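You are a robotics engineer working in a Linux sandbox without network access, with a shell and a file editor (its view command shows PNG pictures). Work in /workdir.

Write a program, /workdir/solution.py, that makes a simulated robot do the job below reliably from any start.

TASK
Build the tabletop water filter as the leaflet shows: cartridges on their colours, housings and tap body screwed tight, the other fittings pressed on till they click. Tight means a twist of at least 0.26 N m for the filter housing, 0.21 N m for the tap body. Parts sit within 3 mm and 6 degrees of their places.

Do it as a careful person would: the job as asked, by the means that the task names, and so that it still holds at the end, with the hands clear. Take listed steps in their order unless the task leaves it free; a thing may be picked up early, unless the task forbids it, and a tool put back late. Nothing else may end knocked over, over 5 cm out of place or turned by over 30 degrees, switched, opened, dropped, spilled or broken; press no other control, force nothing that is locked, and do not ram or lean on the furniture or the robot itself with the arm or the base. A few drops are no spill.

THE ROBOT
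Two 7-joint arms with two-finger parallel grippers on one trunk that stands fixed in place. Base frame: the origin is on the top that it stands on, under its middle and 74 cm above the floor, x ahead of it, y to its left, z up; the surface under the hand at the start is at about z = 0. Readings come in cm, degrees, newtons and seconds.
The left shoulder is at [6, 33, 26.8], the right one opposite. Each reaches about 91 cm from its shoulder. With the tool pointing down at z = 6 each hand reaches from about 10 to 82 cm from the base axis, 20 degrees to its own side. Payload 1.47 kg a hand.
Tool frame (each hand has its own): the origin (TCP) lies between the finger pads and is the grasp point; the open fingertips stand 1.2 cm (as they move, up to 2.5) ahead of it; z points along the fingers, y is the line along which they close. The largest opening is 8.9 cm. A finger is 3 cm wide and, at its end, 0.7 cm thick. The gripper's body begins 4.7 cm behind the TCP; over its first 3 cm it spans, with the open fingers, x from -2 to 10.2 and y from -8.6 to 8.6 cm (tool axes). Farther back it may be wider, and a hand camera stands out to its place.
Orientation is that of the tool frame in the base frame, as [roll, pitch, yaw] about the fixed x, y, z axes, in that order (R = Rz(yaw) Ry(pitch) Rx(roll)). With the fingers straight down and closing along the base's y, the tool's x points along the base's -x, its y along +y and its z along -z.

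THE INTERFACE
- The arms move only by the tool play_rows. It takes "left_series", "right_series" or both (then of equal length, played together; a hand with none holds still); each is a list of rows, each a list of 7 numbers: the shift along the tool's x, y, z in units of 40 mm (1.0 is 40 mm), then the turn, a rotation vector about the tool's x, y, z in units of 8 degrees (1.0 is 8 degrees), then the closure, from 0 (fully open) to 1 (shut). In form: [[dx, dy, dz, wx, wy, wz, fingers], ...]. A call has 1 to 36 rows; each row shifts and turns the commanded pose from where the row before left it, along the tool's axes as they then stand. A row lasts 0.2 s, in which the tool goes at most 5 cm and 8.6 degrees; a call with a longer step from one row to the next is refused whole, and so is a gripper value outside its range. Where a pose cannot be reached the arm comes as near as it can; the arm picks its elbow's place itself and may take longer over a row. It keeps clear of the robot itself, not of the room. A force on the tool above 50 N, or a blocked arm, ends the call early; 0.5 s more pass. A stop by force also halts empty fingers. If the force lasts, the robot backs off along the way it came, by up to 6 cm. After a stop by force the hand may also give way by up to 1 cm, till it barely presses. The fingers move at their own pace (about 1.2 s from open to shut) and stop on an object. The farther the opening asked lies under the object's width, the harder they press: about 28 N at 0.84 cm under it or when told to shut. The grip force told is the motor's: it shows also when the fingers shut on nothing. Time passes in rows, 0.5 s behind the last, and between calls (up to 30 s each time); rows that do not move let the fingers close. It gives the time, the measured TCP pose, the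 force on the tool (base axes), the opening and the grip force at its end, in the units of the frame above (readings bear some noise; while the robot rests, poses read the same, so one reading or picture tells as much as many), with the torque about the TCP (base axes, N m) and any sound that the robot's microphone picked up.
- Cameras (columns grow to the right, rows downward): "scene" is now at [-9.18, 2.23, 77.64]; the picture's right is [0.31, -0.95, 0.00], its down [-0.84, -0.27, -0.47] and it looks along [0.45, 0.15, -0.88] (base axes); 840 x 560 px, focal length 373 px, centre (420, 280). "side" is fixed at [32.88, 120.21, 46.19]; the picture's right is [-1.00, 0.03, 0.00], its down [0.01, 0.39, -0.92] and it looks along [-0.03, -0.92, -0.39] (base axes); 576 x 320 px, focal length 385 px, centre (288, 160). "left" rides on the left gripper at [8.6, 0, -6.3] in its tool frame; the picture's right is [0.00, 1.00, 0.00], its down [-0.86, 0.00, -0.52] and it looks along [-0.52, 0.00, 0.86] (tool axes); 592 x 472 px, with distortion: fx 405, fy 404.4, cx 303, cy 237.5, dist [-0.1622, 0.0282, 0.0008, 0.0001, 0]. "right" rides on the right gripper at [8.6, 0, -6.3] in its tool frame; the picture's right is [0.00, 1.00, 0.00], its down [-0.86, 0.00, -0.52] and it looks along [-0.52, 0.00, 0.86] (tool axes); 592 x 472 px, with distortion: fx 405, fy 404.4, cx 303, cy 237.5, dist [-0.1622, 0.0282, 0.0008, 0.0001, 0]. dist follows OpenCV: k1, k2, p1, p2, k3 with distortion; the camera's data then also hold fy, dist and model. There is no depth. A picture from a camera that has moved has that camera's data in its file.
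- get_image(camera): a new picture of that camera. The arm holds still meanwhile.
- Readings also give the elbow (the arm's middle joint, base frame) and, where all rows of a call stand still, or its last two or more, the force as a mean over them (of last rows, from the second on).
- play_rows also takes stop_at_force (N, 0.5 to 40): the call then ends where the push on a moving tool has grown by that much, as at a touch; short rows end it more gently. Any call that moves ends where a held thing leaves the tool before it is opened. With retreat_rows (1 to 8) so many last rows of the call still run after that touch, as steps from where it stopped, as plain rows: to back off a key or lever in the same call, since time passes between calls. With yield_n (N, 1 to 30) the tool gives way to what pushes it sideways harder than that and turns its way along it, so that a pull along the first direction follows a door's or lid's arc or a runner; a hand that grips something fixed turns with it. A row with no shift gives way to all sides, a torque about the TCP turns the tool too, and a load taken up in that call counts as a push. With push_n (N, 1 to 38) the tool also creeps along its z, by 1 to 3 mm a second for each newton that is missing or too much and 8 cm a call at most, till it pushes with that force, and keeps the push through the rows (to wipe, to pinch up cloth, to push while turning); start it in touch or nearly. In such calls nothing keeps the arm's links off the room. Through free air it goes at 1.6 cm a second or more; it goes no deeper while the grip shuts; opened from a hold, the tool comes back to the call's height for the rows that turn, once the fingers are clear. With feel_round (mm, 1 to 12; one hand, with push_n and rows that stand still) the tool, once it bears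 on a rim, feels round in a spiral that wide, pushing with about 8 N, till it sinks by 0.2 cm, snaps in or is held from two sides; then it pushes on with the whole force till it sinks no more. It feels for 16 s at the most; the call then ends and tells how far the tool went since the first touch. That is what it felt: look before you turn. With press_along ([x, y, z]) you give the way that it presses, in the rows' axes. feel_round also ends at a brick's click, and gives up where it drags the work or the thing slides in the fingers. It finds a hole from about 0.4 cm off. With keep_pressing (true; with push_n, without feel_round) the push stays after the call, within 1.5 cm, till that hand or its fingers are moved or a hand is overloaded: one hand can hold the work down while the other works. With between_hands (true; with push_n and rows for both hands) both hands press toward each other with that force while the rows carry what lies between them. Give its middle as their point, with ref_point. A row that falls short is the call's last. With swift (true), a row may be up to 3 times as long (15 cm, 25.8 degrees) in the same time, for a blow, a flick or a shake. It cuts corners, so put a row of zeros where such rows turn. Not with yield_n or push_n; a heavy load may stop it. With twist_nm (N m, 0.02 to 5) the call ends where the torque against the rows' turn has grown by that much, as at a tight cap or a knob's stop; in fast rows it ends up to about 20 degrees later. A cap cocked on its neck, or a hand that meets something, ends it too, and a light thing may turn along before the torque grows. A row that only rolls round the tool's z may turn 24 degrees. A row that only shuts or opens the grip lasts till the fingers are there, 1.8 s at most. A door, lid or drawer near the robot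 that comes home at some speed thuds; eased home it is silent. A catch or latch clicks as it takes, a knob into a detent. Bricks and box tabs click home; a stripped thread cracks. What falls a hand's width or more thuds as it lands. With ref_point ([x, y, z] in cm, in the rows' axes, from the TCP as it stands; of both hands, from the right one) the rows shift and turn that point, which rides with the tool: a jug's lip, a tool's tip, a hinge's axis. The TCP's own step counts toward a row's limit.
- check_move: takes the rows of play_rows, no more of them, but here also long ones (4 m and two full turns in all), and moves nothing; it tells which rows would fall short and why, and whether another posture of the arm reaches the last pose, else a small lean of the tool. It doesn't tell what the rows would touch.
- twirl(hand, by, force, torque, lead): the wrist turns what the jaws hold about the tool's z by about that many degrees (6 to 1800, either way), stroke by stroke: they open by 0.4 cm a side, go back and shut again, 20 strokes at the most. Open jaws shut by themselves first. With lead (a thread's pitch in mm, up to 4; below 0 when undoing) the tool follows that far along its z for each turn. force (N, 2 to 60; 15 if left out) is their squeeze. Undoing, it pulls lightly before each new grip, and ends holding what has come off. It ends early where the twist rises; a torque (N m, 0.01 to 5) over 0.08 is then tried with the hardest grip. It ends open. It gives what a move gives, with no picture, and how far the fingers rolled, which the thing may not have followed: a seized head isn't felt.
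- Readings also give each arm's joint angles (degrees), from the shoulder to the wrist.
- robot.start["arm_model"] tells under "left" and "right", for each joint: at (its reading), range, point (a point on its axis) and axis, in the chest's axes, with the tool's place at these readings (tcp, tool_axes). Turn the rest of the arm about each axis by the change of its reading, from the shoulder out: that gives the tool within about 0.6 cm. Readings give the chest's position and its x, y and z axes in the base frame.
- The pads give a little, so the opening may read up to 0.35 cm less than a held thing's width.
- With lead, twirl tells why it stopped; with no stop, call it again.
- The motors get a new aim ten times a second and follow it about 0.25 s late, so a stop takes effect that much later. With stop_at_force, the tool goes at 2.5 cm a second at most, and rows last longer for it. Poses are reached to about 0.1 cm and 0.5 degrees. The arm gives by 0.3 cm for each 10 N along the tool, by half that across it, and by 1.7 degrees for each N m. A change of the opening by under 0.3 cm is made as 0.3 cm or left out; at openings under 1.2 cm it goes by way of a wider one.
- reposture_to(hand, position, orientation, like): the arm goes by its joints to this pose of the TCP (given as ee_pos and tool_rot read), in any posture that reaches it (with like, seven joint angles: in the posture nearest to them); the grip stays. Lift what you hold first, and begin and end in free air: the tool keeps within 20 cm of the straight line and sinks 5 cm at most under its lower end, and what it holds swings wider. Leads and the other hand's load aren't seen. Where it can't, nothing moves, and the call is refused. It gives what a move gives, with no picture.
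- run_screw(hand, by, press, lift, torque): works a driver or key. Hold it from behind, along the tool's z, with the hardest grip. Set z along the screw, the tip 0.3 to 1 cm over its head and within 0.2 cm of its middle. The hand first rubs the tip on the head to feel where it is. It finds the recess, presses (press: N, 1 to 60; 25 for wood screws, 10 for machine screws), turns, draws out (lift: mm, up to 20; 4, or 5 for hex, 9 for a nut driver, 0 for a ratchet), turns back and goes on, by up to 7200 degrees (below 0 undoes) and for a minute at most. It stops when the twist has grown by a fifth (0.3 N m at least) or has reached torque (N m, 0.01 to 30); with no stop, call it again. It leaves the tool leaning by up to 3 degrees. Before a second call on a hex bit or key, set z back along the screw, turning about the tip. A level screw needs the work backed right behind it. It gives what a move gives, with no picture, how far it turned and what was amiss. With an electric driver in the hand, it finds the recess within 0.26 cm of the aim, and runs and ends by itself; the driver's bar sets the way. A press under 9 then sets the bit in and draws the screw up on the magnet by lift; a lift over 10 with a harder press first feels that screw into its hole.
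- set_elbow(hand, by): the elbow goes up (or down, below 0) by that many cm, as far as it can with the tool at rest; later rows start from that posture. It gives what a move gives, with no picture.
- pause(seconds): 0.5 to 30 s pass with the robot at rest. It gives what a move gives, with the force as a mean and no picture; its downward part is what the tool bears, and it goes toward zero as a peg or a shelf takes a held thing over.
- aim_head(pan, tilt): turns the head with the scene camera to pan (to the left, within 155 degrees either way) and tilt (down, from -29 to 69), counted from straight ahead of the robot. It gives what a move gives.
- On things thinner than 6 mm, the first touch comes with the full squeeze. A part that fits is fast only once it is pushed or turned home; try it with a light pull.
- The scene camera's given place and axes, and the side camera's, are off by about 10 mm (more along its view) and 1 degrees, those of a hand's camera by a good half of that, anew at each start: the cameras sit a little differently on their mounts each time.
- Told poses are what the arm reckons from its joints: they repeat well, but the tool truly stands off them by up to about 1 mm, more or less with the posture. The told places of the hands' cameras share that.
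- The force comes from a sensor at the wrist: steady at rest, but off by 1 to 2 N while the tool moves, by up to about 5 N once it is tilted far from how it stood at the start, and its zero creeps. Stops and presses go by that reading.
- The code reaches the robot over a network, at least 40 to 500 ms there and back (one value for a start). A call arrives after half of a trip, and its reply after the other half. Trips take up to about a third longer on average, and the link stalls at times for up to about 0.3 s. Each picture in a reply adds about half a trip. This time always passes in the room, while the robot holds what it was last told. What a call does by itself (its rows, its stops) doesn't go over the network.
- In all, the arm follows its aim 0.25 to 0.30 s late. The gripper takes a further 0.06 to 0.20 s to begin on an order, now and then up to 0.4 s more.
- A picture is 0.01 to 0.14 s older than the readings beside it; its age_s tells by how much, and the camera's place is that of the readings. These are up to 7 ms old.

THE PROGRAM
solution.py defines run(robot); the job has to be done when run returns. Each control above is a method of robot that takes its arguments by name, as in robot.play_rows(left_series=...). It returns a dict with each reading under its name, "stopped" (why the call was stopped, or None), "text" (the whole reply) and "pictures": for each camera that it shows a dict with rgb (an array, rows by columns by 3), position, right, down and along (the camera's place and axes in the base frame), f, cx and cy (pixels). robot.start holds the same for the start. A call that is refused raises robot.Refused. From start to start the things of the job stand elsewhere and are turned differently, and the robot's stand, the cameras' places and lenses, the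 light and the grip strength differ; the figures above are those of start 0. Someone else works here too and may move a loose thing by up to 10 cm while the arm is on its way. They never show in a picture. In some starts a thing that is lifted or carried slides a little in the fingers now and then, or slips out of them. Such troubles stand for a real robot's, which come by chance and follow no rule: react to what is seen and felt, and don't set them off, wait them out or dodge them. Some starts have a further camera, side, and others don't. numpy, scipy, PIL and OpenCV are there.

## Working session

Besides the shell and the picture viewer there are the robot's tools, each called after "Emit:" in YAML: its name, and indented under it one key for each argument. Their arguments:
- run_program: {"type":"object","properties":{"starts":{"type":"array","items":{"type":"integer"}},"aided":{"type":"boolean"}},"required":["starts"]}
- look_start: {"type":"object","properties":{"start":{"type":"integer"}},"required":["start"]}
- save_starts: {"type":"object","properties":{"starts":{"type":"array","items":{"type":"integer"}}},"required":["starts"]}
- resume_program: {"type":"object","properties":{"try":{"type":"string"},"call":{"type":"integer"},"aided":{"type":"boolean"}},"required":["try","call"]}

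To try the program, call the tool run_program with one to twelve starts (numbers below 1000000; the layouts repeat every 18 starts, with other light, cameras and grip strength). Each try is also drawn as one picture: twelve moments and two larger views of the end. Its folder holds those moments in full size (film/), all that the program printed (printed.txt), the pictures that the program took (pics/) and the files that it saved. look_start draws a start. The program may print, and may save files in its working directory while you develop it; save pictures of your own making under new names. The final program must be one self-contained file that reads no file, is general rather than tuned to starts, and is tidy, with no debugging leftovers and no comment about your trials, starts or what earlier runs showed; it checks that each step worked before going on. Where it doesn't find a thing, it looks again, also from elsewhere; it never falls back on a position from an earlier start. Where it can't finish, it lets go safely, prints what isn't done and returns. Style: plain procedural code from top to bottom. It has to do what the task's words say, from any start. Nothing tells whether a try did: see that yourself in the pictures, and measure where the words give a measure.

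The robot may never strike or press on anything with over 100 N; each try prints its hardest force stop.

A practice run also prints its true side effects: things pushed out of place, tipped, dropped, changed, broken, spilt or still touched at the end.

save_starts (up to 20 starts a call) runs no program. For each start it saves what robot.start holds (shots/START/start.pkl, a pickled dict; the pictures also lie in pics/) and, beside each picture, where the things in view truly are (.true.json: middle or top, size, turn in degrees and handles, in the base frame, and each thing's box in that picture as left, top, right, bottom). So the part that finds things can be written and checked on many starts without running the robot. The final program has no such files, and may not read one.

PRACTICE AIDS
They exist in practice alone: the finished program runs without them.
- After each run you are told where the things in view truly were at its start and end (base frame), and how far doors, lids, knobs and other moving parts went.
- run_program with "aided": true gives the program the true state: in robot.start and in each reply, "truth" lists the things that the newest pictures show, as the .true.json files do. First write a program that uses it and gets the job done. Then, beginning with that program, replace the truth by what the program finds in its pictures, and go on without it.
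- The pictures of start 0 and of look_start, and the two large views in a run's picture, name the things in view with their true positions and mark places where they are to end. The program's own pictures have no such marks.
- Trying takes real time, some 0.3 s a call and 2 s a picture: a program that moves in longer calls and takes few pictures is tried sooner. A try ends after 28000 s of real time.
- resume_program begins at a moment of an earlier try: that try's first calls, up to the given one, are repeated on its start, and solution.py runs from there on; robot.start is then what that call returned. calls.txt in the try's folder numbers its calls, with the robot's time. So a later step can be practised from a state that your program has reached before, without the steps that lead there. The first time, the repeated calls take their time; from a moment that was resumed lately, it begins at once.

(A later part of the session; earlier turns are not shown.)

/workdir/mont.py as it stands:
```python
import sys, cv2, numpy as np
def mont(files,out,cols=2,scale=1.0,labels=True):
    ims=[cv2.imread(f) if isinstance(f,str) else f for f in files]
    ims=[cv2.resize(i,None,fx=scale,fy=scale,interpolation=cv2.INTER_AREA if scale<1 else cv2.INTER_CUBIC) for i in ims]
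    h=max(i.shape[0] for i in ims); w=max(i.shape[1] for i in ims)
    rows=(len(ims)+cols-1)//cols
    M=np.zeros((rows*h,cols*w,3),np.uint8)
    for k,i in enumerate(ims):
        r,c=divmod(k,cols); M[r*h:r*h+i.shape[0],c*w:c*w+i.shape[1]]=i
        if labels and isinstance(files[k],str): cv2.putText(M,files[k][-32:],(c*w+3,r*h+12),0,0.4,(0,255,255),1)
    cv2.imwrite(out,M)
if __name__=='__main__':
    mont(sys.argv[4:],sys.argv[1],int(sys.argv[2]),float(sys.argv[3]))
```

View /workdir/v/a.jpg

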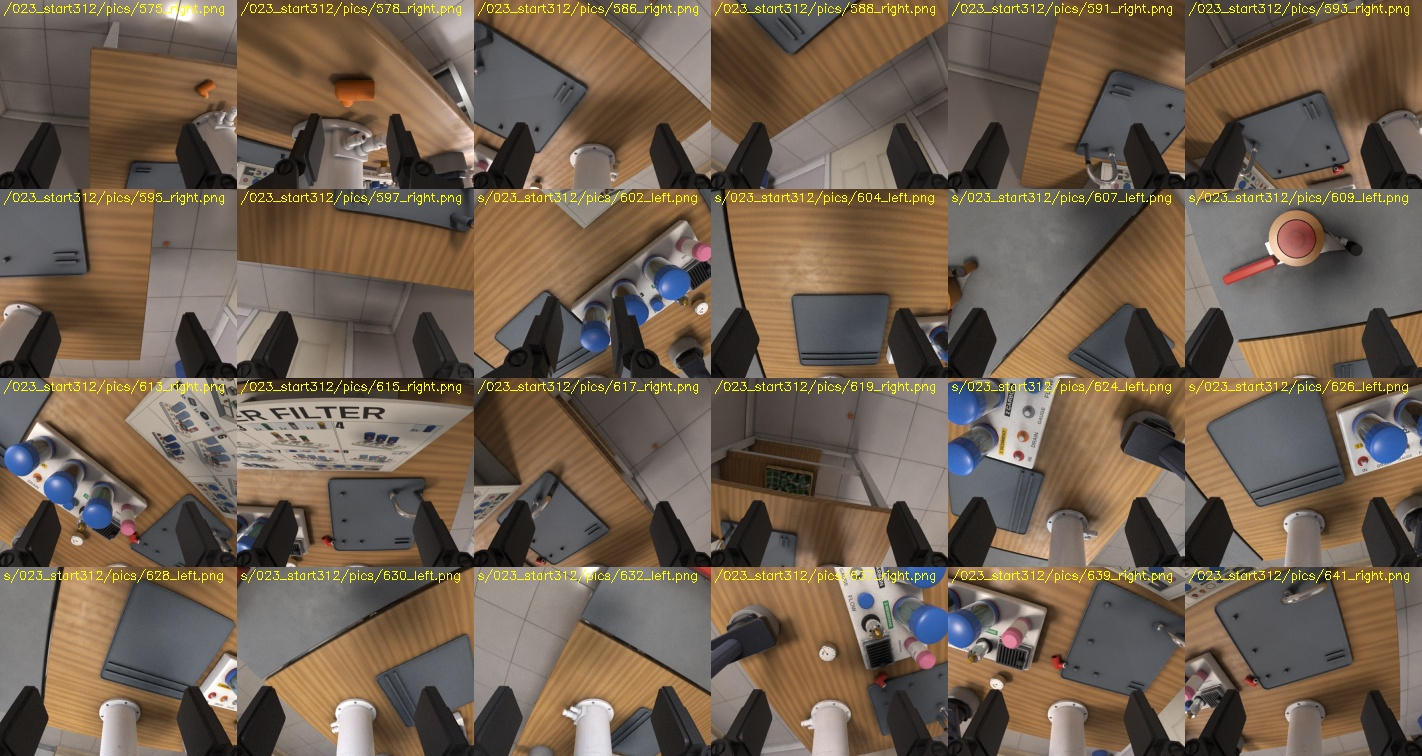

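```bash
cd /workdir && grep -v "note(" src/30_move.py; sed -n '528,546p' runs/023_start312/calls.txt | tr '\n' ';'
```

```text
# ---------------------------------------------------------------- moving

CELL, MAP_CORNER, MAP_SHAPE = 0.25, np.array([-60.0, -120.0]), (640, 960)
TRAVEL_HEIGHT = 12.5  # what travels stays above every loose thing
ROLL_LIMIT = 165  # of the last joint
PARKS = (115, 160)  # bearings at which an idle arm's shoulder bulges away from the middle of the table


def cells(points):
    index = ((points[..., :2] - MAP_CORNER) / CELL).astype(int)
    return np.clip(index[..., 0], 0, MAP_SHAPE[0] - 1), np.clip(index[..., 1], 0, MAP_SHAPE[1] - 1)


def widened(heights, margin):
    size = 2 * int(round(margin / CELL)) + 1
    return cv2.dilate(heights, cv2.getStructuringElement(cv2.MORPH_ELLIPSE, (size, size)))


def headroom(heights, points):
    """How far the points stay above the height map at the least (over the last axis of a stack)."""
    return (points[..., 2] - heights[cells(points)]).min(axis=-1)


def polar(hand, pose):
    """A pose as bearing and distance from the shoulder, height, lean (two numbers) and yaw, both from the bearing."""
    offset = pose[:3, 3] - S[hand]["points"][1]
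    local = turn(UP, -bearing(offset)) @ pose
    lean = np.cross(-UP, local[:3, 2])
    angle = np.degrees(np.arctan2(np.linalg.norm(lean), -local[2, 2]))
    lean *= angle / max(np.linalg.norm(lean), 1e-9)
    yaw = bearing((nudged(np.eye(4), np.r_[0, 0, 0, -lean]) @ local)[:3, 0])
    return np.array([bearing(offset), np.hypot(*offset[:2]), pose[2, 3], lean[0], lean[1], yaw])


def from_polar(hand, values):
    around, distance, height, lean_x, lean_y, yaw = values
    x, y, _ = S[hand]["points"][1] + distance * heading(around)
    return nudged(placed(x, y, height, around), (0, 0, 0, lean_x, lean_y, 0)) @ pointing_down((0, 0, 0), yaw)


def rows_apart(start, goal, step=4.9):
    return max(np.linalg.norm((goal - start)[:3, 3]) / step, np.linalg.norm(turn_vector(inverse(start) @ goal)) / 8.4)


def line(start, goal, step=4.9):
    """Poses on the straight way to the goal, a row apart."""
    way, rotation = goal[:3, 3] - start[:3, 3], turn_vector(inverse(start) @ goal)
    count = int(rows_apart(start, goal, step)) + 1
    return [shift(*(way * k / count)) @ nudged(start, np.r_[0, 0, 0, rotation * k / count])
            for k in range(1, count + 1)]


def through(start, corners):
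    """Poses on the straight ways from corner to corner, a row apart."""
    poses = [start]
    for corner in corners:
        if np.abs(corner - poses[-1]).max() > 1e-3:
            poses += line(poses[-1], corner)
    return poses[1:]


def roll_sense(hand):
    """1 where the last joint turns the tool about its z, -1 where against it."""
    return np.sign(S[hand]["axes"][6] @ S[hand]["rest"][:3, 2])


def lean(pose):
    return np.degrees(np.arccos(np.clip(-pose[2, 2], -1, 1)))


def posture(hand, pose):
    """The joint angles that put the tool at the pose with the elbow up, or None."""
    angles, place = np.array([0, 0, 0, 100.0, 0, 80, 0]), polar(hand, pose)
    if place[1] > 84:
        return None
    home = polar(hand, forward(hand, angles)[0])
    angles[0] = np.sign(S[hand]["axes"][0][2]) * wrap(place[0] - home[0])
    angles[6] = roll_sense(hand) * home[5]
    for part in (0.5, 1):
        angles = solve(hand, angles, from_polar(hand, [place[0], *(home + part * (place - home))[1:5], 0]), 12)
        if angles is None:
            return None
    angles[6] = wrap(angles[6] + turn_vector(inverse(forward(hand, angles)[0]) @ pose)[2] * roll_sense(hand))
    return angles if abs(angles[6]) < ROLL_LIMIT else None


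def is_clear(hand, angles, points, others, room):
    """Whether the arm keeps off its joints' ends, the rest of the robot and the room."""
    if angles is None or joint_margin(hand, angles) < 6:
        return False
    apart, balls = self_gap(hand, angles, points[::3], others)
    return apart > S["margin"][0] and headroom(room["widest"], balls[12:, :3] - balls[12:, 3:] * UP) > 0.5


def follow(hand, angles, poses, points, others, room):
    """The joint angles after rows through the poses, or None where the arm cannot go or would touch something."""
    for pose in poses:
        angles = None if angles is None else solve(hand, angles, pose)
        if not is_clear(hand, angles, points, others, room):
            return None
    return angles


def rest_of_robot(hand):
    return np.vstack([MAST, standing_balls(OTHER[hand], joints(OTHER[hand]))])


def lacking_height(pose, points, room, floor):
    """How far the tool has to be raised to be above the floor and well above all that is under it."""
    skin = carry(pose, points)
    return max(2.2 - headroom(room["wide"], skin), floor - skin[:, 2].min())


def exits(pose, points, room, extra):
    """The ways from a pose to the height of travel, as corners: straight up, or first back along a leaning tool."""
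    ways = [[pose]]
    for lift in sorted({max(1.5 - headroom(room["roomy"], carry(pose, points)), 0), 0}, reverse=True):
        back = line(raised(pose, lift), raised(pose, lift) @ shift(0, 0, -11), 1)
        if lean(pose) > 10 and all(headroom(room["roomy"], carry(spot, points)) > 0.5 for spot in back):
            ways.append([pose, raised(pose, lift), back[-1]])
    return [way + [raised(way[-1], max(lacking_height(way[-1], points, room, TRAVEL_HEIGHT) + extra, 0))] for way in ways]


def sweep(stops, step):
    """Joint angles on the even way from stop to stop, at most step apart."""
    weights = (1, 1, 1, 1, 1, 1, 0.4)
    return [angles for first, last in pairwise(stops)
            for angles in np.linspace(first, last, int(np.abs((last - first) * weights).max() / step) + 2)[1:]]


def route(hand, start, angles, goal, points, room, others):
    """A free way to the goal: poses up, stops in joint angles, poses down, and the angles at its end; or None."""
    if np.linalg.norm((goal - start)[:2, 3]) < 6 and np.linalg.norm(turn_vector(inverse(start) @ goal)) < 35:
        level = line(raised(start, max(goal[2, 3] - start[2, 3], 0)), raised(goal, max(start[2, 3] - goal[2, 3], 0)), 1)
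        lift = max(0.8 - min(headroom(room["near"], carry(pose, points)) for pose in level), 0)
        poses = through(start, [raised(start, level[0][2, 3] + lift - start[2, 3]), raised(level[-1], lift), goal])
        end = follow(hand, angles, poses, points, others, room)
        if end is not None:
            return poses, [], [], end
    for extra in (0.5, 5, 12):
        for out, into in product(exits(start, points, room, extra), exits(goal, points, room, extra)):
            up, down = through(start, out), through(into[-1], into[::-1])
            first, last = follow(hand, angles, up, points, others, room), posture(hand, into[-1])
            end = follow(hand, last, down, points, others, room)
            if first is None or end is None:
                continue
            for stops in ([first, last], [first, np.r_[first[0], last[1:]], last], [first, np.r_[last[0], first[1:]], last]):
                if all(lacking_height(forward(hand, angles)[0], points, room, TRAVEL_HEIGHT) < 0.7
                       and is_clear(hand, angles, points, others, room) for angles in sweep(stops, 6)):
                    return up, stops, down, end
    return None


def command(name, **arguments):
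    """Calls one of the robot's controls and keeps its readings."""
    try:
        S["reading"], S["fine"] = getattr(S["robot"], name)(**arguments), {}
    except S["robot"].Refused as refusal:
        raise Trouble("a move was refused: %s" % refusal) from None
    S["heard"] += str(S["reading"].get("heard") or "")
    if "left the tool" in (S["reading"].get("stopped") or ""):
        raise Lost("it has slipped out of the fingers")
    return S["reading"]


def rows_through(start, poses, width):
    rows = []
    for pose in poses:
        step = inverse(start) @ pose
        closure = np.clip(1 - width / FULL_OPEN, 0, 1)
        rows.append([float(value) for value in (*step[:3, 3] / 4, *turn_vector(step) / 8, closure)])
        start = pose
    return rows


def play(hand, poses, **options):
    """Takes the tool through the poses; returns why it stopped early, or None."""
    for first in range(0, len(poses), 34):
        part = poses[first:first + 34]
        part = line(tool(hand), part[0], 4.98) + part[1:]
        reply = command("play_rows", **{hand + "_series": rows_through(tool(hand), part, S[hand]["grip"])}, **options)
        if reply["stopped"]:
            return reply["stopped"]
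    return None


def check_free(hand, stopped):
    """Checks that a move through free air has met nothing; the robot also stops by itself short of its own body."""
    if stopped and "near" not in stopped:
        S["bumps"] += 1
        raise (Halt if S["bumps"] > 2 else Trouble)("the %s arm has met something" % hand)


def go(hand, poses):
    """Takes the tool through the poses in free air; returns whether it got to the last."""
    if poses:
        check_free(hand, play(hand, poses + poses[-1:]))
    return not poses or np.linalg.norm(tool(hand)[:3, 3] - poses[-1][:3, 3]) < 0.6


def swing(hand, angles, halvings=3):
    """Takes the arm by its joints to the angles, in shorter swings if a long one is refused; returns whether it could."""
    pose = forward(hand, angles)[0]
    rotation = Rotation.from_matrix(pose[:3, :3]).as_euler("xyz", degrees=True)
    try:
        reply = command("reposture_to", hand=hand, position=pose[:3, 3].tolist(), orientation=rotation.tolist(),
                        like=angles.tolist())
    except Trouble:
        return halvings > 0 and all(swing(hand, stop, halvings - 1) for stop in ((joints(hand) + angles) / 2, angles))
    check_free(hand, reply["stopped"])
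    return not reply["stopped"]


def tool_points(hand):
    return hand_points(max(S[hand]["grip"], opening(hand)), S[hand]["load"])


def free_way(hand, goal, margins=MARGINS):
    """A route from where the arm is, with the first of the margins that allows one."""
    for S["margin"] in margins:
        way = route(hand, tool(hand), joints(hand), goal, tool_points(hand), S["room"], rest_of_robot(hand))
        if way:
            return way
    return None


def park_pose(hand):
    return from_polar(hand, [SIDE[hand] * S["park"], 42, 44, 0, 0, 0])


def choose_park(around):
    S["park"] = around
    for hand in HANDS:
        S[hand]["parked"] = posture(hand, park_pose(hand))


def back_off(hand):
    """Moves the tool a little, the way that takes the arm farthest from the rest of the robot."""
    start, points, others, options = tool(hand), tool_points(hand), rest_of_robot(hand), []
    for *step, roll in product((-2.5, 0, 2.5), (-2.5, 0, 2.5), (0, 2.5), (-25, 0, 25)):
        poses = line(start, shift(*step) @ start @ turn(UP, roll), 1)
        angles = solve(hand, joints(hand), poses[-1], 12)
        if (angles is not None and joint_margin(hand, angles) > 6
                and all(headroom(S["room"]["near"], carry(pose, points)) > 0.3 for pose in poses)):
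            options.append((self_gap(hand, angles, points, others)[0], poses))
    if options:
        play(hand, max(options, key=lambda option: option[0])[1], stop_at_force=8)


def drive(hand, up, stops, down, end):
    """Follows a route, in rows if the posture stays good that way, or else by joints; returns whether it got through."""
    corners = [tool(hand)] + up
    for pose, beyond in pairwise(forward(hand, angles)[0] for angles in sweep(stops, 1)):
        corners += [pose] if rows_apart(corners[-1], beyond) > 1 else []
    poses = through(tool(hand), corners + [forward(hand, last)[0] for last in stops[-1:]] + down)
    by_rows = follow(hand, joints(hand), poses, tool_points(hand), rest_of_robot(hand), S["room"])
    if not stops or by_rows is not None and np.abs(by_rows - end).max() < 20:
        return go(hand, poses)
    return go(hand, up) and all(swing(hand, angles) for angles in sweep(stops, 80)) and go(hand, down)


def travel(hand, goal, detour=True):
    """Takes the tool to the goal through free air; out of a tight spot it backs off first, or goes by way of its park."""
    for attempt in range(4):
        way = free_way(hand, goal)
        if way and drive(hand, *way):
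            return
        if detour and attempt == 1:
            park(hand)
        elif detour and attempt > 1 and not way:
            break
        else:
            back_off(hand)
    raise Trouble("there is no free way for the %s hand" % hand)


def is_parked(hand):
    return np.linalg.norm(tool(hand)[:3, 3] - park_pose(hand)[:3, 3]) < 2


def park(hand):
    """Takes the arm out of the way."""
    if not is_parked(hand):
        travel(hand, park_pose(hand), False)


def make_room(hand):
    """Parks the other arm; a hand that is close to that arm's shoulder is taken away first."""
    if not is_parked(OTHER[hand]) and np.linalg.norm((tool(hand)[:3, 3] - S[OTHER[hand]]["points"][1])[:2]) < 35:
        with suppress(Trouble):
            park(hand)
    park(OTHER[hand])
528 1226.3 s reposture_to;529 1228.0 s reposture_to;530 1231.1 s play_rows;531 1231.5 s get_image;532 1235.0 s reposture_to;533 1235.4 s get_image;534 1243.5 s reposture_to;535 1246.6 s reposture_to;536 1247.0 s get_image;537 1249.9 s play_rows;538 1250.3 s get_image;539 1258.5 s reposture_to;540 1258.9 s get_image;541 1262.3 s reposture_to;542 1262.7 s get_image;543 1276.3 s play_rows;544 1277.5 s play_rows;545 1280.9 s reposture_to;546 1283.6 s reposture_to;
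```

```bash
cd /workdir && sed -n '75,200p' src/20_arm.py | grep -v "note("
```

```text
            return angles
        arms = (pose[:3, 3] - points) / 30
        sweep = axes[:, [1, 2, 0]] * arms[:, [2, 0, 1]] - axes[:, [2, 0, 1]] * arms[:, [1, 2, 0]]
        jacobian = np.hstack([sweep, axes])
        step = jacobian @ np.linalg.solve(jacobian.T @ jacobian + 5e-4 * np.eye(6), miss)
        angles = angles + np.degrees(step * min(1, 0.5 / np.abs(step).max()))
    return None


def joint_margin(hand, angles):
    low, high = S[hand]["range"].T
    return min((angles - low).min(), (high - angles).min())


def arm_balls(hand, angles):
    """Balls (x, y, z, radius) that hold the arm: 5 for the column, 4 for the shoulder, 7 to the elbow, then the rest."""
    pose, points, axes = forward(hand, angles)
    shoulder, elbow, wrist = points[1], points[3], points[4]
    upper = (points[2] - shoulder) / np.linalg.norm(points[2] - shoulder)
    fore = axes[4] * np.sign(axes[4] @ (wrist - elbow))
    bulge = -SIDE[hand] * axes[1]
    balls = [(shoulder - UP * 20.8, 7.5), (shoulder - (1.5, 0, 20.3), 7.3), (shoulder - UP * 14.5, 6.7),
             (shoulder - UP * 9.5, 6.7), (shoulder - UP * 4.5, 6.9), (shoulder, 5.8),
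             (shoulder + 7 * bulge, 6.0), (shoulder + 8 * bulge + 7 * upper, 5.5),
             (shoulder + 6 * bulge + 13 * upper, 5.5)]
    balls += [(shoulder + k * upper, 5.5) for k in (12, 18, 24)]
    balls += [(elbow + k * axes[3], 5.5) for k in (-5, 0, 5)] + [(wrist - 30 * fore, 5.5)]
    balls += [(wrist - k * fore, 5.0) for k in (24, 18, 12, 6, 0)]
    outward, knuckle = SIDE[hand] * axes[5], (wrist + pose[:3, 3] - 24.7 * pose[:3, 2]) / 2
    balls += [(wrist + 4.5 * outward, 4.8), (wrist + 4.5 * outward - 7 * fore, 4.5), (wrist - 3.5 * outward, 4.8)]
    balls += [(knuckle, 5.0), (knuckle - 2 * outward + 3 * pose[:3, 2], 4.4)]
    balls += [(pose[:3, 3] - k * pose[:3, 2], 4.4) for k in (25, 20, 15)]
    return pose, np.array([[*centre, radius] for centre, radius in balls])


MARGINS = ((1, 2.2), (1, 0.9), (0.2, 0.4), (-0.4, 0.6))  # room from the robot, and more from its arms; the roomiest first
MAST = np.array([[0, 0, 2, 6.8], [0, 0, 6, 6.5], [0, 0, 10, 6.0], [5, 0, 10.5, 3.5]]
                + [[-0.15 * k, 0, 11 + k, 3.5] for k in range(5, 66, 5)], float)


@lru_cache(maxsize=200)
def gripper_points(width):
    """Points on the gripper's skin in the tool frame: those of the fingers, and those of the rest."""
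    tip, half = fingertip(width), width / 2
    fingers = [(x, side * (half + out), tip - back)
               for back, thick in ((0, 0.7), (0.8, 1.45), (1.7, 1.45), (2.6, 1.45), (3.5, 1.45), (4.4, 1.45))
               for x in (-1.5, -0.75, 0, 0.75, 1.5) for out in (0, thick) for side in (-1, 1)]
    swing = np.radians(54.15) - np.arcsin((half - 0.9) / 5.5)
    heel, knee = np.array([half + 1.45, tip - 4.4]), np.array([3.5 + 5.3 * np.cos(swing), 5.3 * np.sin(swing) - 8.95])
    rest = [(x, side * y, z) for part in np.linspace(1 / 6, 1, 6) for y, z in [heel + part * (knee - heel)]
            for x in np.array([-1, 0, 1]) * (1.5 if part < 0.7 else 0.9) for side in (-1, 1)]
    rest += [(x, y, -5.0) for x in (-1.8, 0, 1.8) for y in np.linspace(-5.2, 5.2, 7)]
    for z, wide, long in ((-7.7, 2.4, 5.4), (-9.5, 3.3, 5.2), (-12, 3.9, 4.6)):
        rest += [(wide * np.cos(a), long * np.sin(a), z) for a in np.radians(np.arange(0, 360, 22.5))]
    rest += [(x, y, z) for x, z in ((6.9, -5.9), (9.0, -4.65), (10.3, -6.7), (8.2, -8.0), (-5.5, -10.5), (-5.5, -14.5))
             for y in (-1.4, 0, 1.4)]
    rest += [(x, 0, z) for x, z in ((6.5, -9.5), (5.0, -11.0))]
    return np.array(fingers, float), np.array(rest, float)


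def hand_points(width, load=None):
    return np.vstack(gripper_points(width) + (() if load is None else (load,)))


def standing_balls(hand, angles):
    """Balls round an arm that stands still, with its gripper."""
    pose, balls = arm_balls(hand, angles)
    spots = np.array([(0, 0, -9, 5), (0, 5, -5, 4), (0, -5, -5, 4), (0, 4, 0, 2.5), (0, -4, 0, 2.5), (9, 0, -7, 3)], float)
    moving = np.vstack([balls[5:], np.c_[carry(pose, spots[:, :3]), spots[:, 3]]])
    return np.vstack([balls[:5], moving + (0, 0, 0, S["margin"][1])])


def self_gap(hand, angles, points, others):
    """The least distance of the arm and the given tool points from the rest of the robot, and the arm's balls."""
    pose, balls = arm_balls(hand, angles)
    skin = carry(pose, points)
    fixed = np.vstack([others, balls[:5], balls[5:12] + (0, 0, 0, 0.7 * S["margin"][1])])
    gap = (np.linalg.norm(skin[:, None] - fixed[:, :3], axis=2) - fixed[:, 3]).min()
    for moving, still in ((balls[9:], others), (balls[19:], balls[:9])):
        apart = np.linalg.norm(moving[:, None, :3] - still[:, :3], axis=2) - moving[:, 3:] - still[:, 3]
        gap = min(gap, apart.min())
    return gap, balls
```

```bash
cd /workdir && for s in 318 319 322 315; do echo "== $s"; grep -v -E "s (play_rows|reposture_to|get_image)$" runs/023_start$s/calls.txt | cut -c1-170 | head -14; done; for s in 306 307 308 309 310 311 312; do echo "== $s"; grep -v -E "s (play_rows|reposture_to|get_image)$" runs/023_start$s/calls.txt | cut -c1-150 | head -5; done; python3 -c "
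from mont import mont
import glob
f=sorted(glob.glob('runs/023_start318/pics/*_left.png')+glob.glob('runs/023_start318/pics/*_right.png'))
mont(f[-20:],'v/a.jpg',5,0.48)"
```

```text
== 318
== 319
== 322
== 315
== 306
== 307
== 308
== 309
== 310
== 311
== 312
```

View /workdir/v/a.jpg

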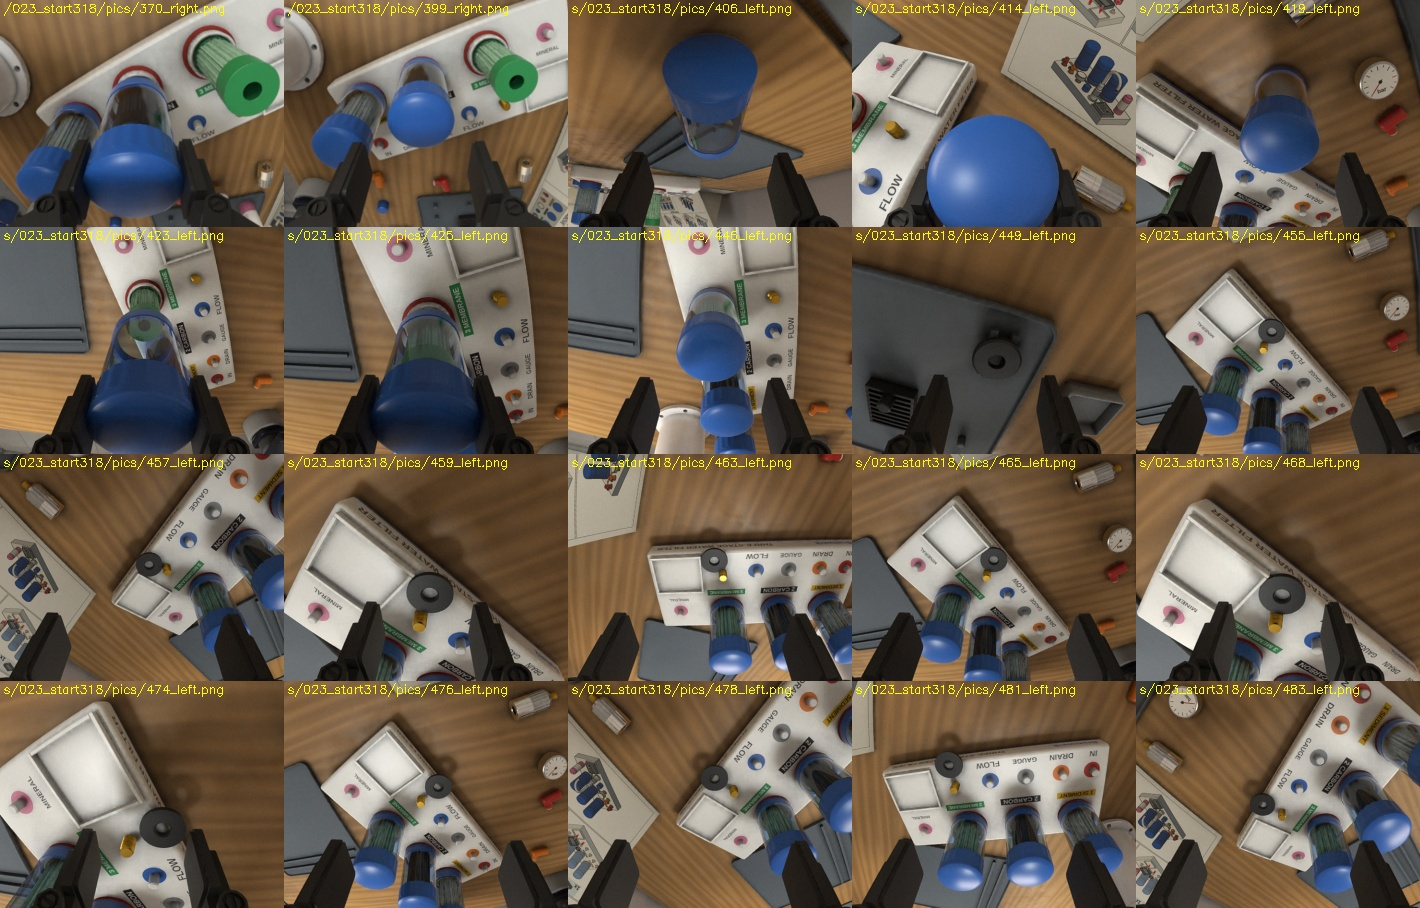

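```bash
cd /workdir && grep -v "note(" src/70_plan.py
```

```text
# ---------------------------------------------------------------- planning a move
# A way is a dict: hand, width of the hold, gap a side and slant on the way in, grasp (the tool's pose in the thing's
# frame), goal (the thing's pose where it is let go) and final (whether that is its place in the filter).

ALL_ROUND = range(0, 360, 10)
CARTRIDGE = [((0,), (0, 0), 3.8, (6.4, 7.4), (5.5, 7.0, 4.0, 8.3, 2.4, 0.9))]
ELBOW = [((90, 270), (0, 0), 1.8, (1.0, 1.8), (1.5, 2.0)), ((0, 180), (0, -0.5), 2.8, (1.0,), (1.9, 2.3))]
HOLDS = {  # yaws of the tool, middle and width of the hold, heights of the fingertips from above and from the side
    "ring": [((0, 180), (0, 2.4), 0.8, (0.1, 0.18), ())],
    "yellow cartridge": CARTRIDGE, "black cartridge": CARTRIDGE, "green cartridge": CARTRIDGE,
    "housing": [((0,), (0, 0), 5.6, (7.0, 8.0), (6.0, 7.5, 4.5, 8.8, 2.5, 1.0))],
    "drip well": [((0, 180), (0, 0), 5.6, (0.7,), ()), ((90, 270), (0, 0), 6.6, (0.7,), ())],
    "tap washer": [((0,), (0, 0), 3.8, (0.1, 0.2), ())],
    "mineral cartridge": [((0,), (0, 0), 3.2, (5.2, 6.2), (4.5, 6.0, 3.0, 7.2, 1.0))],
    "drip grid": [(range(0, 360, 15), (2.06, 0), 1.28, (1.62,), ())],
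    "tap body": [((0,), (0, 0), 2.8, (2.9, 3.5), (2.5, 3.3, 1.0))],
    "flow knob": [((0,), (0, 0), 2.8, (0.6, 1.1), (1.0,))],
    "gauge": [((0,), (0, 0), 4.0, (1.7, 2.2), (2.5, 2.0))],
    "orange elbow": ELBOW, "red elbow": ELBOW,
    "spout": [((0, 180), (0.7, 0), 1.2, (6.0,), ()), ((90, 270), (0, 0), 1.2, (), (4.0, 5.0))],
}
SCREWED = {"housing": 0.26, "tap body": 0.21}  # the least twist, in N m
DROPPED = {"ring": 1.7, "tap washer": 0.65}  # how far above its place the fingertips have to stay
ENTRY = {"ring": 0, "yellow cartridge": 2.35, "black cartridge": 2.35, "green cartridge": 2.35, "housing": 0.9,
         "drip well": 0.5, "tap washer": 1.0, "drip grid": 1.45, "tap body": 0.95, "mineral cartridge": 1.3,
         "flow knob": 1.3, "gauge": 1.3, "orange elbow": 1.3, "red elbow": 1.3,
         "spout": 1.3}  # how far above its seat a thing may meet it
FROM_ABOVE, FROM_ASIDE = (0, 15, -15, 30, -30), (45, -45, 60, -60, 70, -70, 35, -35)  # tilts of the tool off a thing's axis
FROM_BELOW = (90, -90, 110, -110, 120, -120, 135, -135, 145, -145)
EMPTY = dict.fromkeys(("tight", "near", "roomy"), np.zeros(MAP_SHAPE, np.float32))


def grasps(kind, tilts):
    """The ways to hold a thing with the tool tilted off its axis; a camera lowered or behind an arch sees less well."""
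    found = []
    for yaws, centre, width, tips, sides in HOLDS[kind]:
        for tilt in tilts + (10, -10) * (kind == "tap washer"):
            sin, cos = abs(np.sin(np.radians(tilt))), abs(np.cos(np.radians(tilt)))
            if kind == "tap washer" and tilt:  # of so thin a thing, a tilted pad holds only what its corner gets
                places = [(abs(tilt) / 3 + 65 * (1.4 - past) * sin, past, 0.1 + 1.5 * sin)
                          for past in (0.95, 0.45, 0) if (1.4 - past) * sin < 0.25]
            elif abs(tilt) <= 30:
                places = [(rank + max(tilt / 5, -tilt / 2.5), 0.75 * (tilt != 0), tip + 1.5 * sin)
                          for rank, tip in enumerate(tips)]
            else:
                dips = (0.6, 0.45) if kind not in ROUND else (min(width / 2 - 0.35, 2.0), 0.8)
                places = [(rank + 3 * shallow, dip - 1.5 * cos, height)
                          for rank, height in enumerate(sides) for shallow, dip in enumerate(dips)]
            for cost, past, height in places:
                pose = pointing_down((np.sign(tilt) * past, 0, height), 0, tilt) @ shift(0, 0, -fingertip(width))
                found += [{"cost": cost + 6 * ((kind, yaw) == ("spout", 0)), "width": width, "tips": height,
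                           "poor": cost > 13.5, "grasp": placed(*centre, 0, yaw) @ pose} for yaw in yaws]
    return found


def end_grasps(kind):
    """The ways to hold a short thing that lies on its side between its two ends."""
    length = SHAPES[kind]["points"][:, 2].max()
    across = shift(0, 0, length / 2) @ turn((1, 0, 0), 90)
    return [{"cost": 3 * aside ** 2 + 10 * (0.55 - dip) ** 2 - 1.5, "width": length,
             "grasp": turn(UP, spin) @ across @ turn(UP, flip) @ shift(aside, 0, dip - fingertip(length))}
            for spin, flip in product((0,) if kind in ROUND else ALL_ROUND, (0, 180))
            for dip, aside in product((0.55, 0.2, -0.1), (0, 0.5, -0.5, 1, -1, 1.3, -1.3)) if length < 7]


def bend_grasps(kind):
    """The ways to hold a spout that lies on its side by its bend."""
    return [{"cost": 3, "width": 1.6, "grasp": shift(3.35, 0, 7) @ turn((0, 1, 0), angle) @ shift(0, 0, 3.13)
             @ turn((1, 0, 0), side) @ turn(UP, flip) @ shift(0, 0, 0.4 - fingertip(1.6))}
            for angle, side, flip in product(range(-60, 61, 30), (90, -90), (0, 180)) if kind == "spout"]


def askew_grasps(kind):
    """The ways to hold an elbow with the edges of the pads, which may then be turned a little off its nose."""
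    return [{"cost": 0, "width": 1.8, "tips": tip,
             "grasp": turn(UP, 90 + angle) @ pointing_down((1.05, 0, tip), flip) @ shift(0, 0, -fingertip(1.8))}
            for angle, flip, tip in product((20, -20), (0, 180), (1.0, 1.8)) if kind.endswith("elbow")]


def touches(kind):
    """The ways to set the shut fingertips on a point of a thing, given by tilt, roll and where along the tips it is."""
    leans = [(tilt, 0, 1.5 * np.sign(tilt)) for tilt in FROM_ABOVE + (45, 55)]
    leans += [(0, 0, 0.8), (0, 0, -0.8), (0, 28, 0), (0, -28, 0)]
    return [{"cost": abs(tilt) / 2 + abs(roll) / 2 + 2 * abs(along), "width": 0,
             "grasp": pointing_down((0, 0, 0), yaw, tilt) @ turn((1, 0, 0), roll)
             @ shift(along, -0.7 * np.sign(roll), -fingertip(0))}
            for tilt, roll, along in leans for yaw in ((0,) if kind in ROUND else ALL_ROUND)]


def spins(kind):
    return ALL_ROUND if kind in ROUND else (0,)


def crowding(pose, width, gap, room, own):
    """A cost for how close the gripper comes to things as it opens by gap a side; None where it would touch one."""
    if lean(pose) > 76 or abs(pose[2, 1]) > 0.55:
        return None
    fingers, rest = (carry(pose, np.vstack(pair)) for pair in zip(gripper_points(width), gripper_points(width + 2 * gap)))
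    closest, close = (room["exact"], room["tight"]) if 0 < gap < 0.28 else (room["tight"], room["near"])
    if headroom(closest, fingers) < 0.07 or min(headroom(close, rest), headroom(own, rest)) < 0.3:
        return None
    return 2.0 * sum((headroom(room["near"], fingers) < 0, headroom(room["roomy"], fingers) < 0,
                      headroom(room["roomy"], rest) < 1))


def own_map(kind, pose):
    heights = np.zeros(MAP_SHAPE, np.float32)
    stamp(heights, SHAPES[kind], pose)
    return widened(heights, 0.5)


def parked_robot(hand):
    """Balls round the mast and the other arm at its park."""
    return np.vstack([MAST, standing_balls(OTHER[hand], S[OTHER[hand]]["parked"])])


def reaches(hand, pose, width, room):
    """Whether the arm can hold the tool at the pose, clear of the robot and the room."""
    return is_clear(hand, posture(hand, pose), hand_points(width), parked_robot(hand), room)


def strain(hand, pose):
    """A cost for the wrist being very far from the shoulder or very near, for leaning, and for a wound-up roll."""
    *_, lean_x, lean_y, yaw = polar(hand, pose)
    reach = np.linalg.norm((pose[:3, 3] - 24 * pose[:3, 2] - S[hand]["points"][1])[:2])
    return (max(reach - 62, 0) / 3 + max(27 - reach, 0) / 1.5 + reach / 40
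            + (yaw / 110) ** 2 + max(lean_y, 0) / 25 + abs(lean_x) / 30 + lean(pose) ** 2 / 1200)


def way_in(way, at, room, own):
    """The slant along which the hand can come to its grip: from straight above, or else along the tool; or None."""
    hand, width, gap = way["hand"], way["width"], way["gap"]
    if not reaches(hand, at, width + 2 * gap, room):
        return None
    for slant in (UP, at[:3, 2] / at[2, 2])[:1 + (14 < lean(at) < 56)]:
        if (all(reaches(hand, raised(at, up, slant), width + 2 * gap, room) for up in (5, 2.5))
                and all(crowding(raised(at, up, slant), width, gap, room, own) is not None for up in (0.7, 1.5, 2.5, 4))):
            return slant
    return None


def is_among(hand, at, places):
    """Whether the hand's tool pose is about one of the (hand, pose) places."""
    return any(hand == whose and np.linalg.norm(at[:3, 3] - other[:3, 3]) < 1.2
               and np.linalg.norm(turn_vector(inverse(at) @ other)) < 22 for whose, other in places)


def ways_to_take(kind, pose, holds, room, banned, own=None):
    """The ways in which a hand can take a thing with one of the holds, spun where it is round; the best first."""
    if time.process_time() > S["deadline"]:
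        return
    own, ways, tried = own_map(kind, pose) if own is None else own, [], list(banned)
    bold = S["margin"] in MARGINS[2:]  # only then will a poor hold or the narrowest gap do
    for hold in (hold for hold in holds if bold or not hold.get("poor")):
        for spin in spins(kind):
            grasp = turn(UP, spin) @ hold["grasp"]
            at = pose @ grasp
            for rank, gap in enumerate((0.8, 0.5, 0.3, 0.25)[:3 + bold] if hold["width"] else (0,)):
                cost = crowding(at, hold["width"], gap, room, own)
                if cost is not None:
                    cost += hold["cost"] + 2 * rank + 8 * abs(at[2, 1])
                    ways += [{**hold, "hand": hand, "gap": gap, "spin": spin, "grasp": grasp,
                              "cost": cost + strain(hand, at) + 1.5 * (hand != S["busy"])}
                             for hand in ([hold["hand"]] if "hand" in hold else HANDS)]
                    break
    for way in sorted(ways, key=lambda way: way["cost"]):
        at = pose @ way["grasp"]
        way["slant"] = None if is_among(way["hand"], at, tried) else way_in(way, at, room, own)
        if way["slant"] is not None:
            tried.append((way["hand"], at))
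            yield way


def release_pose(kind, goal, way):
    """Where a thing is let go: above the goal if the fingertips need that to stay clear."""
    tips = carry(goal @ way["grasp"], gripper_points(way["width"])[0])[:, 2].min()
    floor = lowest(kind, goal) + (DROPPED.get(kind, 0.12) if way["final"] else 0.12)
    return raised(goal, max(floor - tips, 0))


def ways_to_put(kind, goal, way, yaws, room):
    """The way, with each of the goal's yaws in which its hand can leave the thing there; the best first."""
    own, options = own_map(kind, goal), []
    stroke = 30 if way["final"] and kind in SCREWED else 0
    for yaw in yaws:
        pose = placed(*goal[:3, 3], yaw) @ shift(*-goal[:3, 3]) @ goal
        release = release_pose(kind, pose, way)
        costs = [crowding(release @ turn(UP, part) @ way["grasp"], way["width"], 0.3, room, own)
                 for part in range(-stroke, stroke + 1, 10)]
        if None not in costs:
            options.append((np.mean(costs) + strain(way["hand"], release @ way["grasp"]), yaw, pose, release))
    for cost, _, pose, release in sorted(options, key=lambda option: option[:2]):
        if all(reaches(way["hand"], release @ turn(UP, part) @ way["grasp"], way["width"], room)
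               for part in {-stroke, stroke}):
            yield {**way, "goal": pose, "cost": way["cost"] + cost}


def endings(kind, pose, goal, room, banned):
    """The holds, each with its hand, with which a thing can be put in its place. A lying spout cannot be stood up."""
    ends, tilts = [], (0,) if kind in SCREWED else FROM_ASIDE if kind == "spout" and not upright(pose) else FROM_ABOVE
    for holds in (grasps(kind, tilts), askew_grasps(kind)):
        for hold, hand in product(holds, HANDS):
            ways = (way for way in ways_to_put(kind, goal, {**hold, "hand": hand, "final": True}, spins(kind), room)
                    if not is_among(hand, way["goal"] @ way["grasp"], banned))
            ends += islice((way for way in islice(ways, 4)
                            if brings(kind, park_pose(hand), S[hand]["parked"], way, room)), 1)
        if ends:
            break
    return ends


def free_spots(radius, hands, near, room):
    """Places with that much room on the bare table or in a tray, which the hands reach well; the best first."""
    heights = room["exact"][::2, ::2]
    on_table, in_tray = (cv2.distanceTransform(level.astype(np.uint8), cv2.DIST_L2, 5)[::3, ::3] / 2
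                         for level in (S["bare"] & (heights < 0.1), S["table"] & (np.abs(heights - 0.5) < 0.05)))
    free, spots = on_table + in_tray, GROUND[::3, ::3] + (in_tray > 0)[..., None] * 0.5 * UP
    cost = (np.linalg.norm(spots - near, axis=2) / 15 + np.maximum(radius + 6 - free, 0)
            + np.maximum(np.abs(spots[..., 0] - 32) - 14, 0) / 2)
    for hand in HANDS:
        distance = np.linalg.norm((spots - S[hand]["points"][1])[..., :2], axis=2)
        cost += (1 if hand in hands else 0.2) * (np.maximum(distance - 56, 0) ** 2 / 25 + np.maximum(28 - distance, 0) / 2)
    cost[free < radius + 1.5] = np.inf
    while cost.min() < 30:
        spot = spots[np.unravel_index(cost.argmin(), cost.shape)]
        above = [(hand, pointing_down(spot + 10 * UP, bearing(spot - S[hand]["points"][1]))) for hand in set(hands)]
        good = all(reaches(hand, pose, 4, room) for hand, pose in above)
        cost[np.linalg.norm(spots - spot, axis=2) < (8 if good else 4)] = np.inf
        if good:
            yield spot


def ways_aside(kind, rest, way, taker, near, room):
    """The way, with goals at free spots where the thing rests in the given pose for the taker's hand."""
    radius = np.linalg.norm(carry(rest, SHAPES[kind]["points"])[:, :2], axis=1).max()
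    for spot in islice(free_spots(radius, (way["hand"], taker), near, room), 5):
        yield from islice(ways_to_put(kind, shift(*spot) @ rest, {**way, "final": False}, range(0, 360, 40), room), 4)


def ways_to_room(points, heights):
    """Shifts, of up to 6 cm past nothing else, that take a thing's points away from all that is tall; the best first."""
    table = cv2.resize(np.float32(S["table"]), MAP_SHAPE[::-1])
    crowd = cv2.GaussianBlur(np.maximum(np.minimum(heights, 12), 12 - 12 * table), (0, 0), 3.5 / CELL)
    centre = points.mean(axis=0)
    inner = 0.85 * points + 0.15 * centre
    inner = inner[inner[:, 2] - heights[cells(inner)] > -0.2]

    def is_free(step):
        beneath_it = heights[cells(centre + step * (1 + 0.8 / np.linalg.norm(step)))]
        return headroom(heights, inner + step) > -0.2 and beneath_it > heights[cells(centre)] - 1

    shifts = [step for angle in range(0, 360, 10)
              for step in takewhile(is_free, np.outer(np.arange(0.5, 6.1, 0.5), heading(angle)))]
    while shifts:
        best = min(shifts, key=lambda step: crowd[cells(centre + step)])
        shifts = [step for step in shifts if np.linalg.norm(step - best) > 1.2]
        yield best


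def hover_pose(kind, pose, way):
    """The tool's pose for a close look at a thing before it is gripped: with the fingertips clear above it."""
    top = carry(pose, SHAPES[kind]["points"])[:, 2].max()
    tips = carry(pose @ way["grasp"], gripper_points(way["width"])[0])[:, 2].min()
    return raised(pose @ way["grasp"], max(top + 1.5 - tips, 3.5), way["slant"])


def hover_height(kind, way):
    """How far above its goal a thing is held for a look at both."""
    return 2.5 if not way["final"] else 11 if kind == "housing" else ENTRY[kind] + 2.2


def brings(kind, start, angles, way, room):
    """Whether the arm finds a way from the start, with the thing in its hand, to the hover over the goal."""
    load = hand_points(way["width"], carry(inverse(way["grasp"]), SHAPES[kind]["points"][::3]))
    end = raised(release_pose(kind, way["goal"], way) @ way["grasp"], hover_height(kind, way))
    return route(way["hand"], start, angles, end, load, room, parked_robot(way["hand"])) is not None


def route_from_park(hand, goal, width, room):
    return route(hand, park_pose(hand), S[hand]["parked"], goal, hand_points(width), room, parked_robot(hand))


def has_route(kind, pose, way, room):
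    """Whether the arm finds a way from its park to the thing, and with the thing to the goal."""
    hand, at = way["hand"], pose @ way["grasp"]
    there = route_from_park(hand, hover_pose(kind, pose, way), way["width"] + 2 * way["gap"], room)
    return there and brings(kind, at, solve(hand, there[-1], at, 12), way, room)


@lru_cache(maxsize=None)
def resting_holds(kind, tilts, lying):
    """A thing's rests, lying or standing, and the holds with which it can be left so on the table."""
    rests, holds, kept = [np.eye(4)], grasps(kind, tilts), []
    if lying:
        sides = [side for side in (LYING if kind in ROUND else LOOKS[kind][3]) if side[0]]
        rests = [resting(kind, *side) @ turn(UP, spin) for side in sides for spin in spins(kind)]
        holds += end_grasps(kind) + bend_grasps(kind)
    owns = [own_map(kind, rest) for rest in rests]
    for hold in holds if rests else []:
        at, own = min(((rest @ hold["grasp"], own) for rest, own in zip(rests, owns)), key=lambda pair: lean(pair[0]))
        if crowding(raised(at, 0.1), hold["width"], 0.3, EMPTY, own) is not None:
            kept.append({**hold, "cost": hold["cost"] + lean(at) ** 2 / 1200})
    return rests, kept


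def next_move(kind, pose, ends, room, banned, depth):
    """A move after which depth more take the thing to its place with one of the endings; or None."""
    if depth == 0:
        takes = ways_to_take(kind, pose, ends if upright(pose) or kind == "spout" else [], room, banned)
        ways = ({**way, "goal": way["goal"] @ turn(UP, -way["spin"])} for way in islice(takes, 8))
        return next((way for way in ways if has_route(kind, pose, way, room)), None)
    choices, near = [], (middle(SHAPES[kind], pose) + ends[0]["goal"][:3, 3]) / 2 * (1, 1, 0)
    if not upright(pose) and (depth > 1 or kind == "spout"):
        choices.append(resting_holds(kind, FROM_ASIDE + FROM_BELOW, True))
    if kind != "spout":
        choices.append(resting_holds(kind, FROM_ABOVE * int(pose[2, 2] > 0.3) + FROM_ASIDE * (not upright(pose)), False))
    for rests, holds in choices:
        for way in islice(ways_to_take(kind, pose, holds, room, banned), 8):
            taker = min(ends, key=lambda end: end["cost"] - 2 * (end["hand"] == way["hand"]))["hand"]
            moves = ways_aside(kind, min(rests, key=lambda rest: lean(rest @ way["grasp"])), way, taker, near, room)
            for move in islice((move for move in moves if next_move(kind, move["goal"], ends, room, [], depth - 1)), 2):
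                if has_route(kind, pose, move, room):
                    return move
    return None


def plan(thing, goal, banned, depths=(0, 1, 2)):
    """A thing's next move: to its place if a hand can do that, or else to a free spot to be gripped anew; or None."""
    kind, room = thing["kind"], map_room(others_than(thing))
    ends = {}
    for margin, depth, around in product(MARGINS, depths, PARKS):
        choose_park(around)
        S["margin"], S["deadline"] = margin, time.process_time() + 10 + 15 * depth
        if (margin, around) not in ends:
            ends[margin, around] = endings(kind, thing["pose"], goal, room, banned)
        way = ends[margin, around] and next_move(kind, thing["pose"], ends[margin, around], room, banned, depth)
        if way:
            return way
    return None


def way_to_touch(kind, points, room):
    """A way to set the shut fingertips on one of these points of a thing, with the tool's pose as its aim; or None."""
    S["deadline"] = np.inf
    for S["margin"], around, point in product(MARGINS, PARKS, points):
        choose_park(around)
        for way in islice(ways_to_take(kind, shift(*point), touches(kind), room, [], EMPTY["near"]), 8):
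            aim = shift(*point) @ way["grasp"]
            if route_from_park(way["hand"], raised(aim, 2.5, way["slant"]), opening(way["hand"]), room):
                return {**way, "aim": aim}
    return None


def way_to_drag(thing):
    """A way to touch a thing's top from which the fingers can make a step toward room for a grip; or None."""
    kind, pose, others = thing["kind"], thing["pose"], others_than(thing)
    points, room = carry(pose, SHAPES[kind]["points"]), map_room(others)
    top = points[points[:, 2] > points[:, 2].max() - 0.35]
    _, holds = resting_holds(kind, FROM_ABOVE if upright(pose) else FROM_ASIDE + FROM_BELOW, not upright(pose))
    S["margin"], S["deadline"] = MARGINS[2], np.inf
    steps = sorted(islice(ways_to_room(points, room["exact"]), 14), key=lambda step:
                   next(ways_to_take(kind, shift(*step) @ pose, holds, room, []), {"cost": 99})["cost"] // 12)
    for step in steps[:8]:
        swept = map_room([{**other, "pose": shift(*-part * step) @ other["pose"]}
                          for other in others for part in np.linspace(0, 1, 7)])
        rim = [top[(top @ heading(bearing(step) + angle)).argmax()] for angle in (0, 40, -40, 80, -80, 130, -130, 180)]
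        spots = [top.mean(axis=0)] + [0.3 * top.mean(axis=0) + 0.7 * spot for spot in rim]
        way = way_to_touch(kind, [(*spot[:2], points[:, 2].max()) for spot in spots], swept)
        if way:
            return {**way, "step": step}
    return None
```

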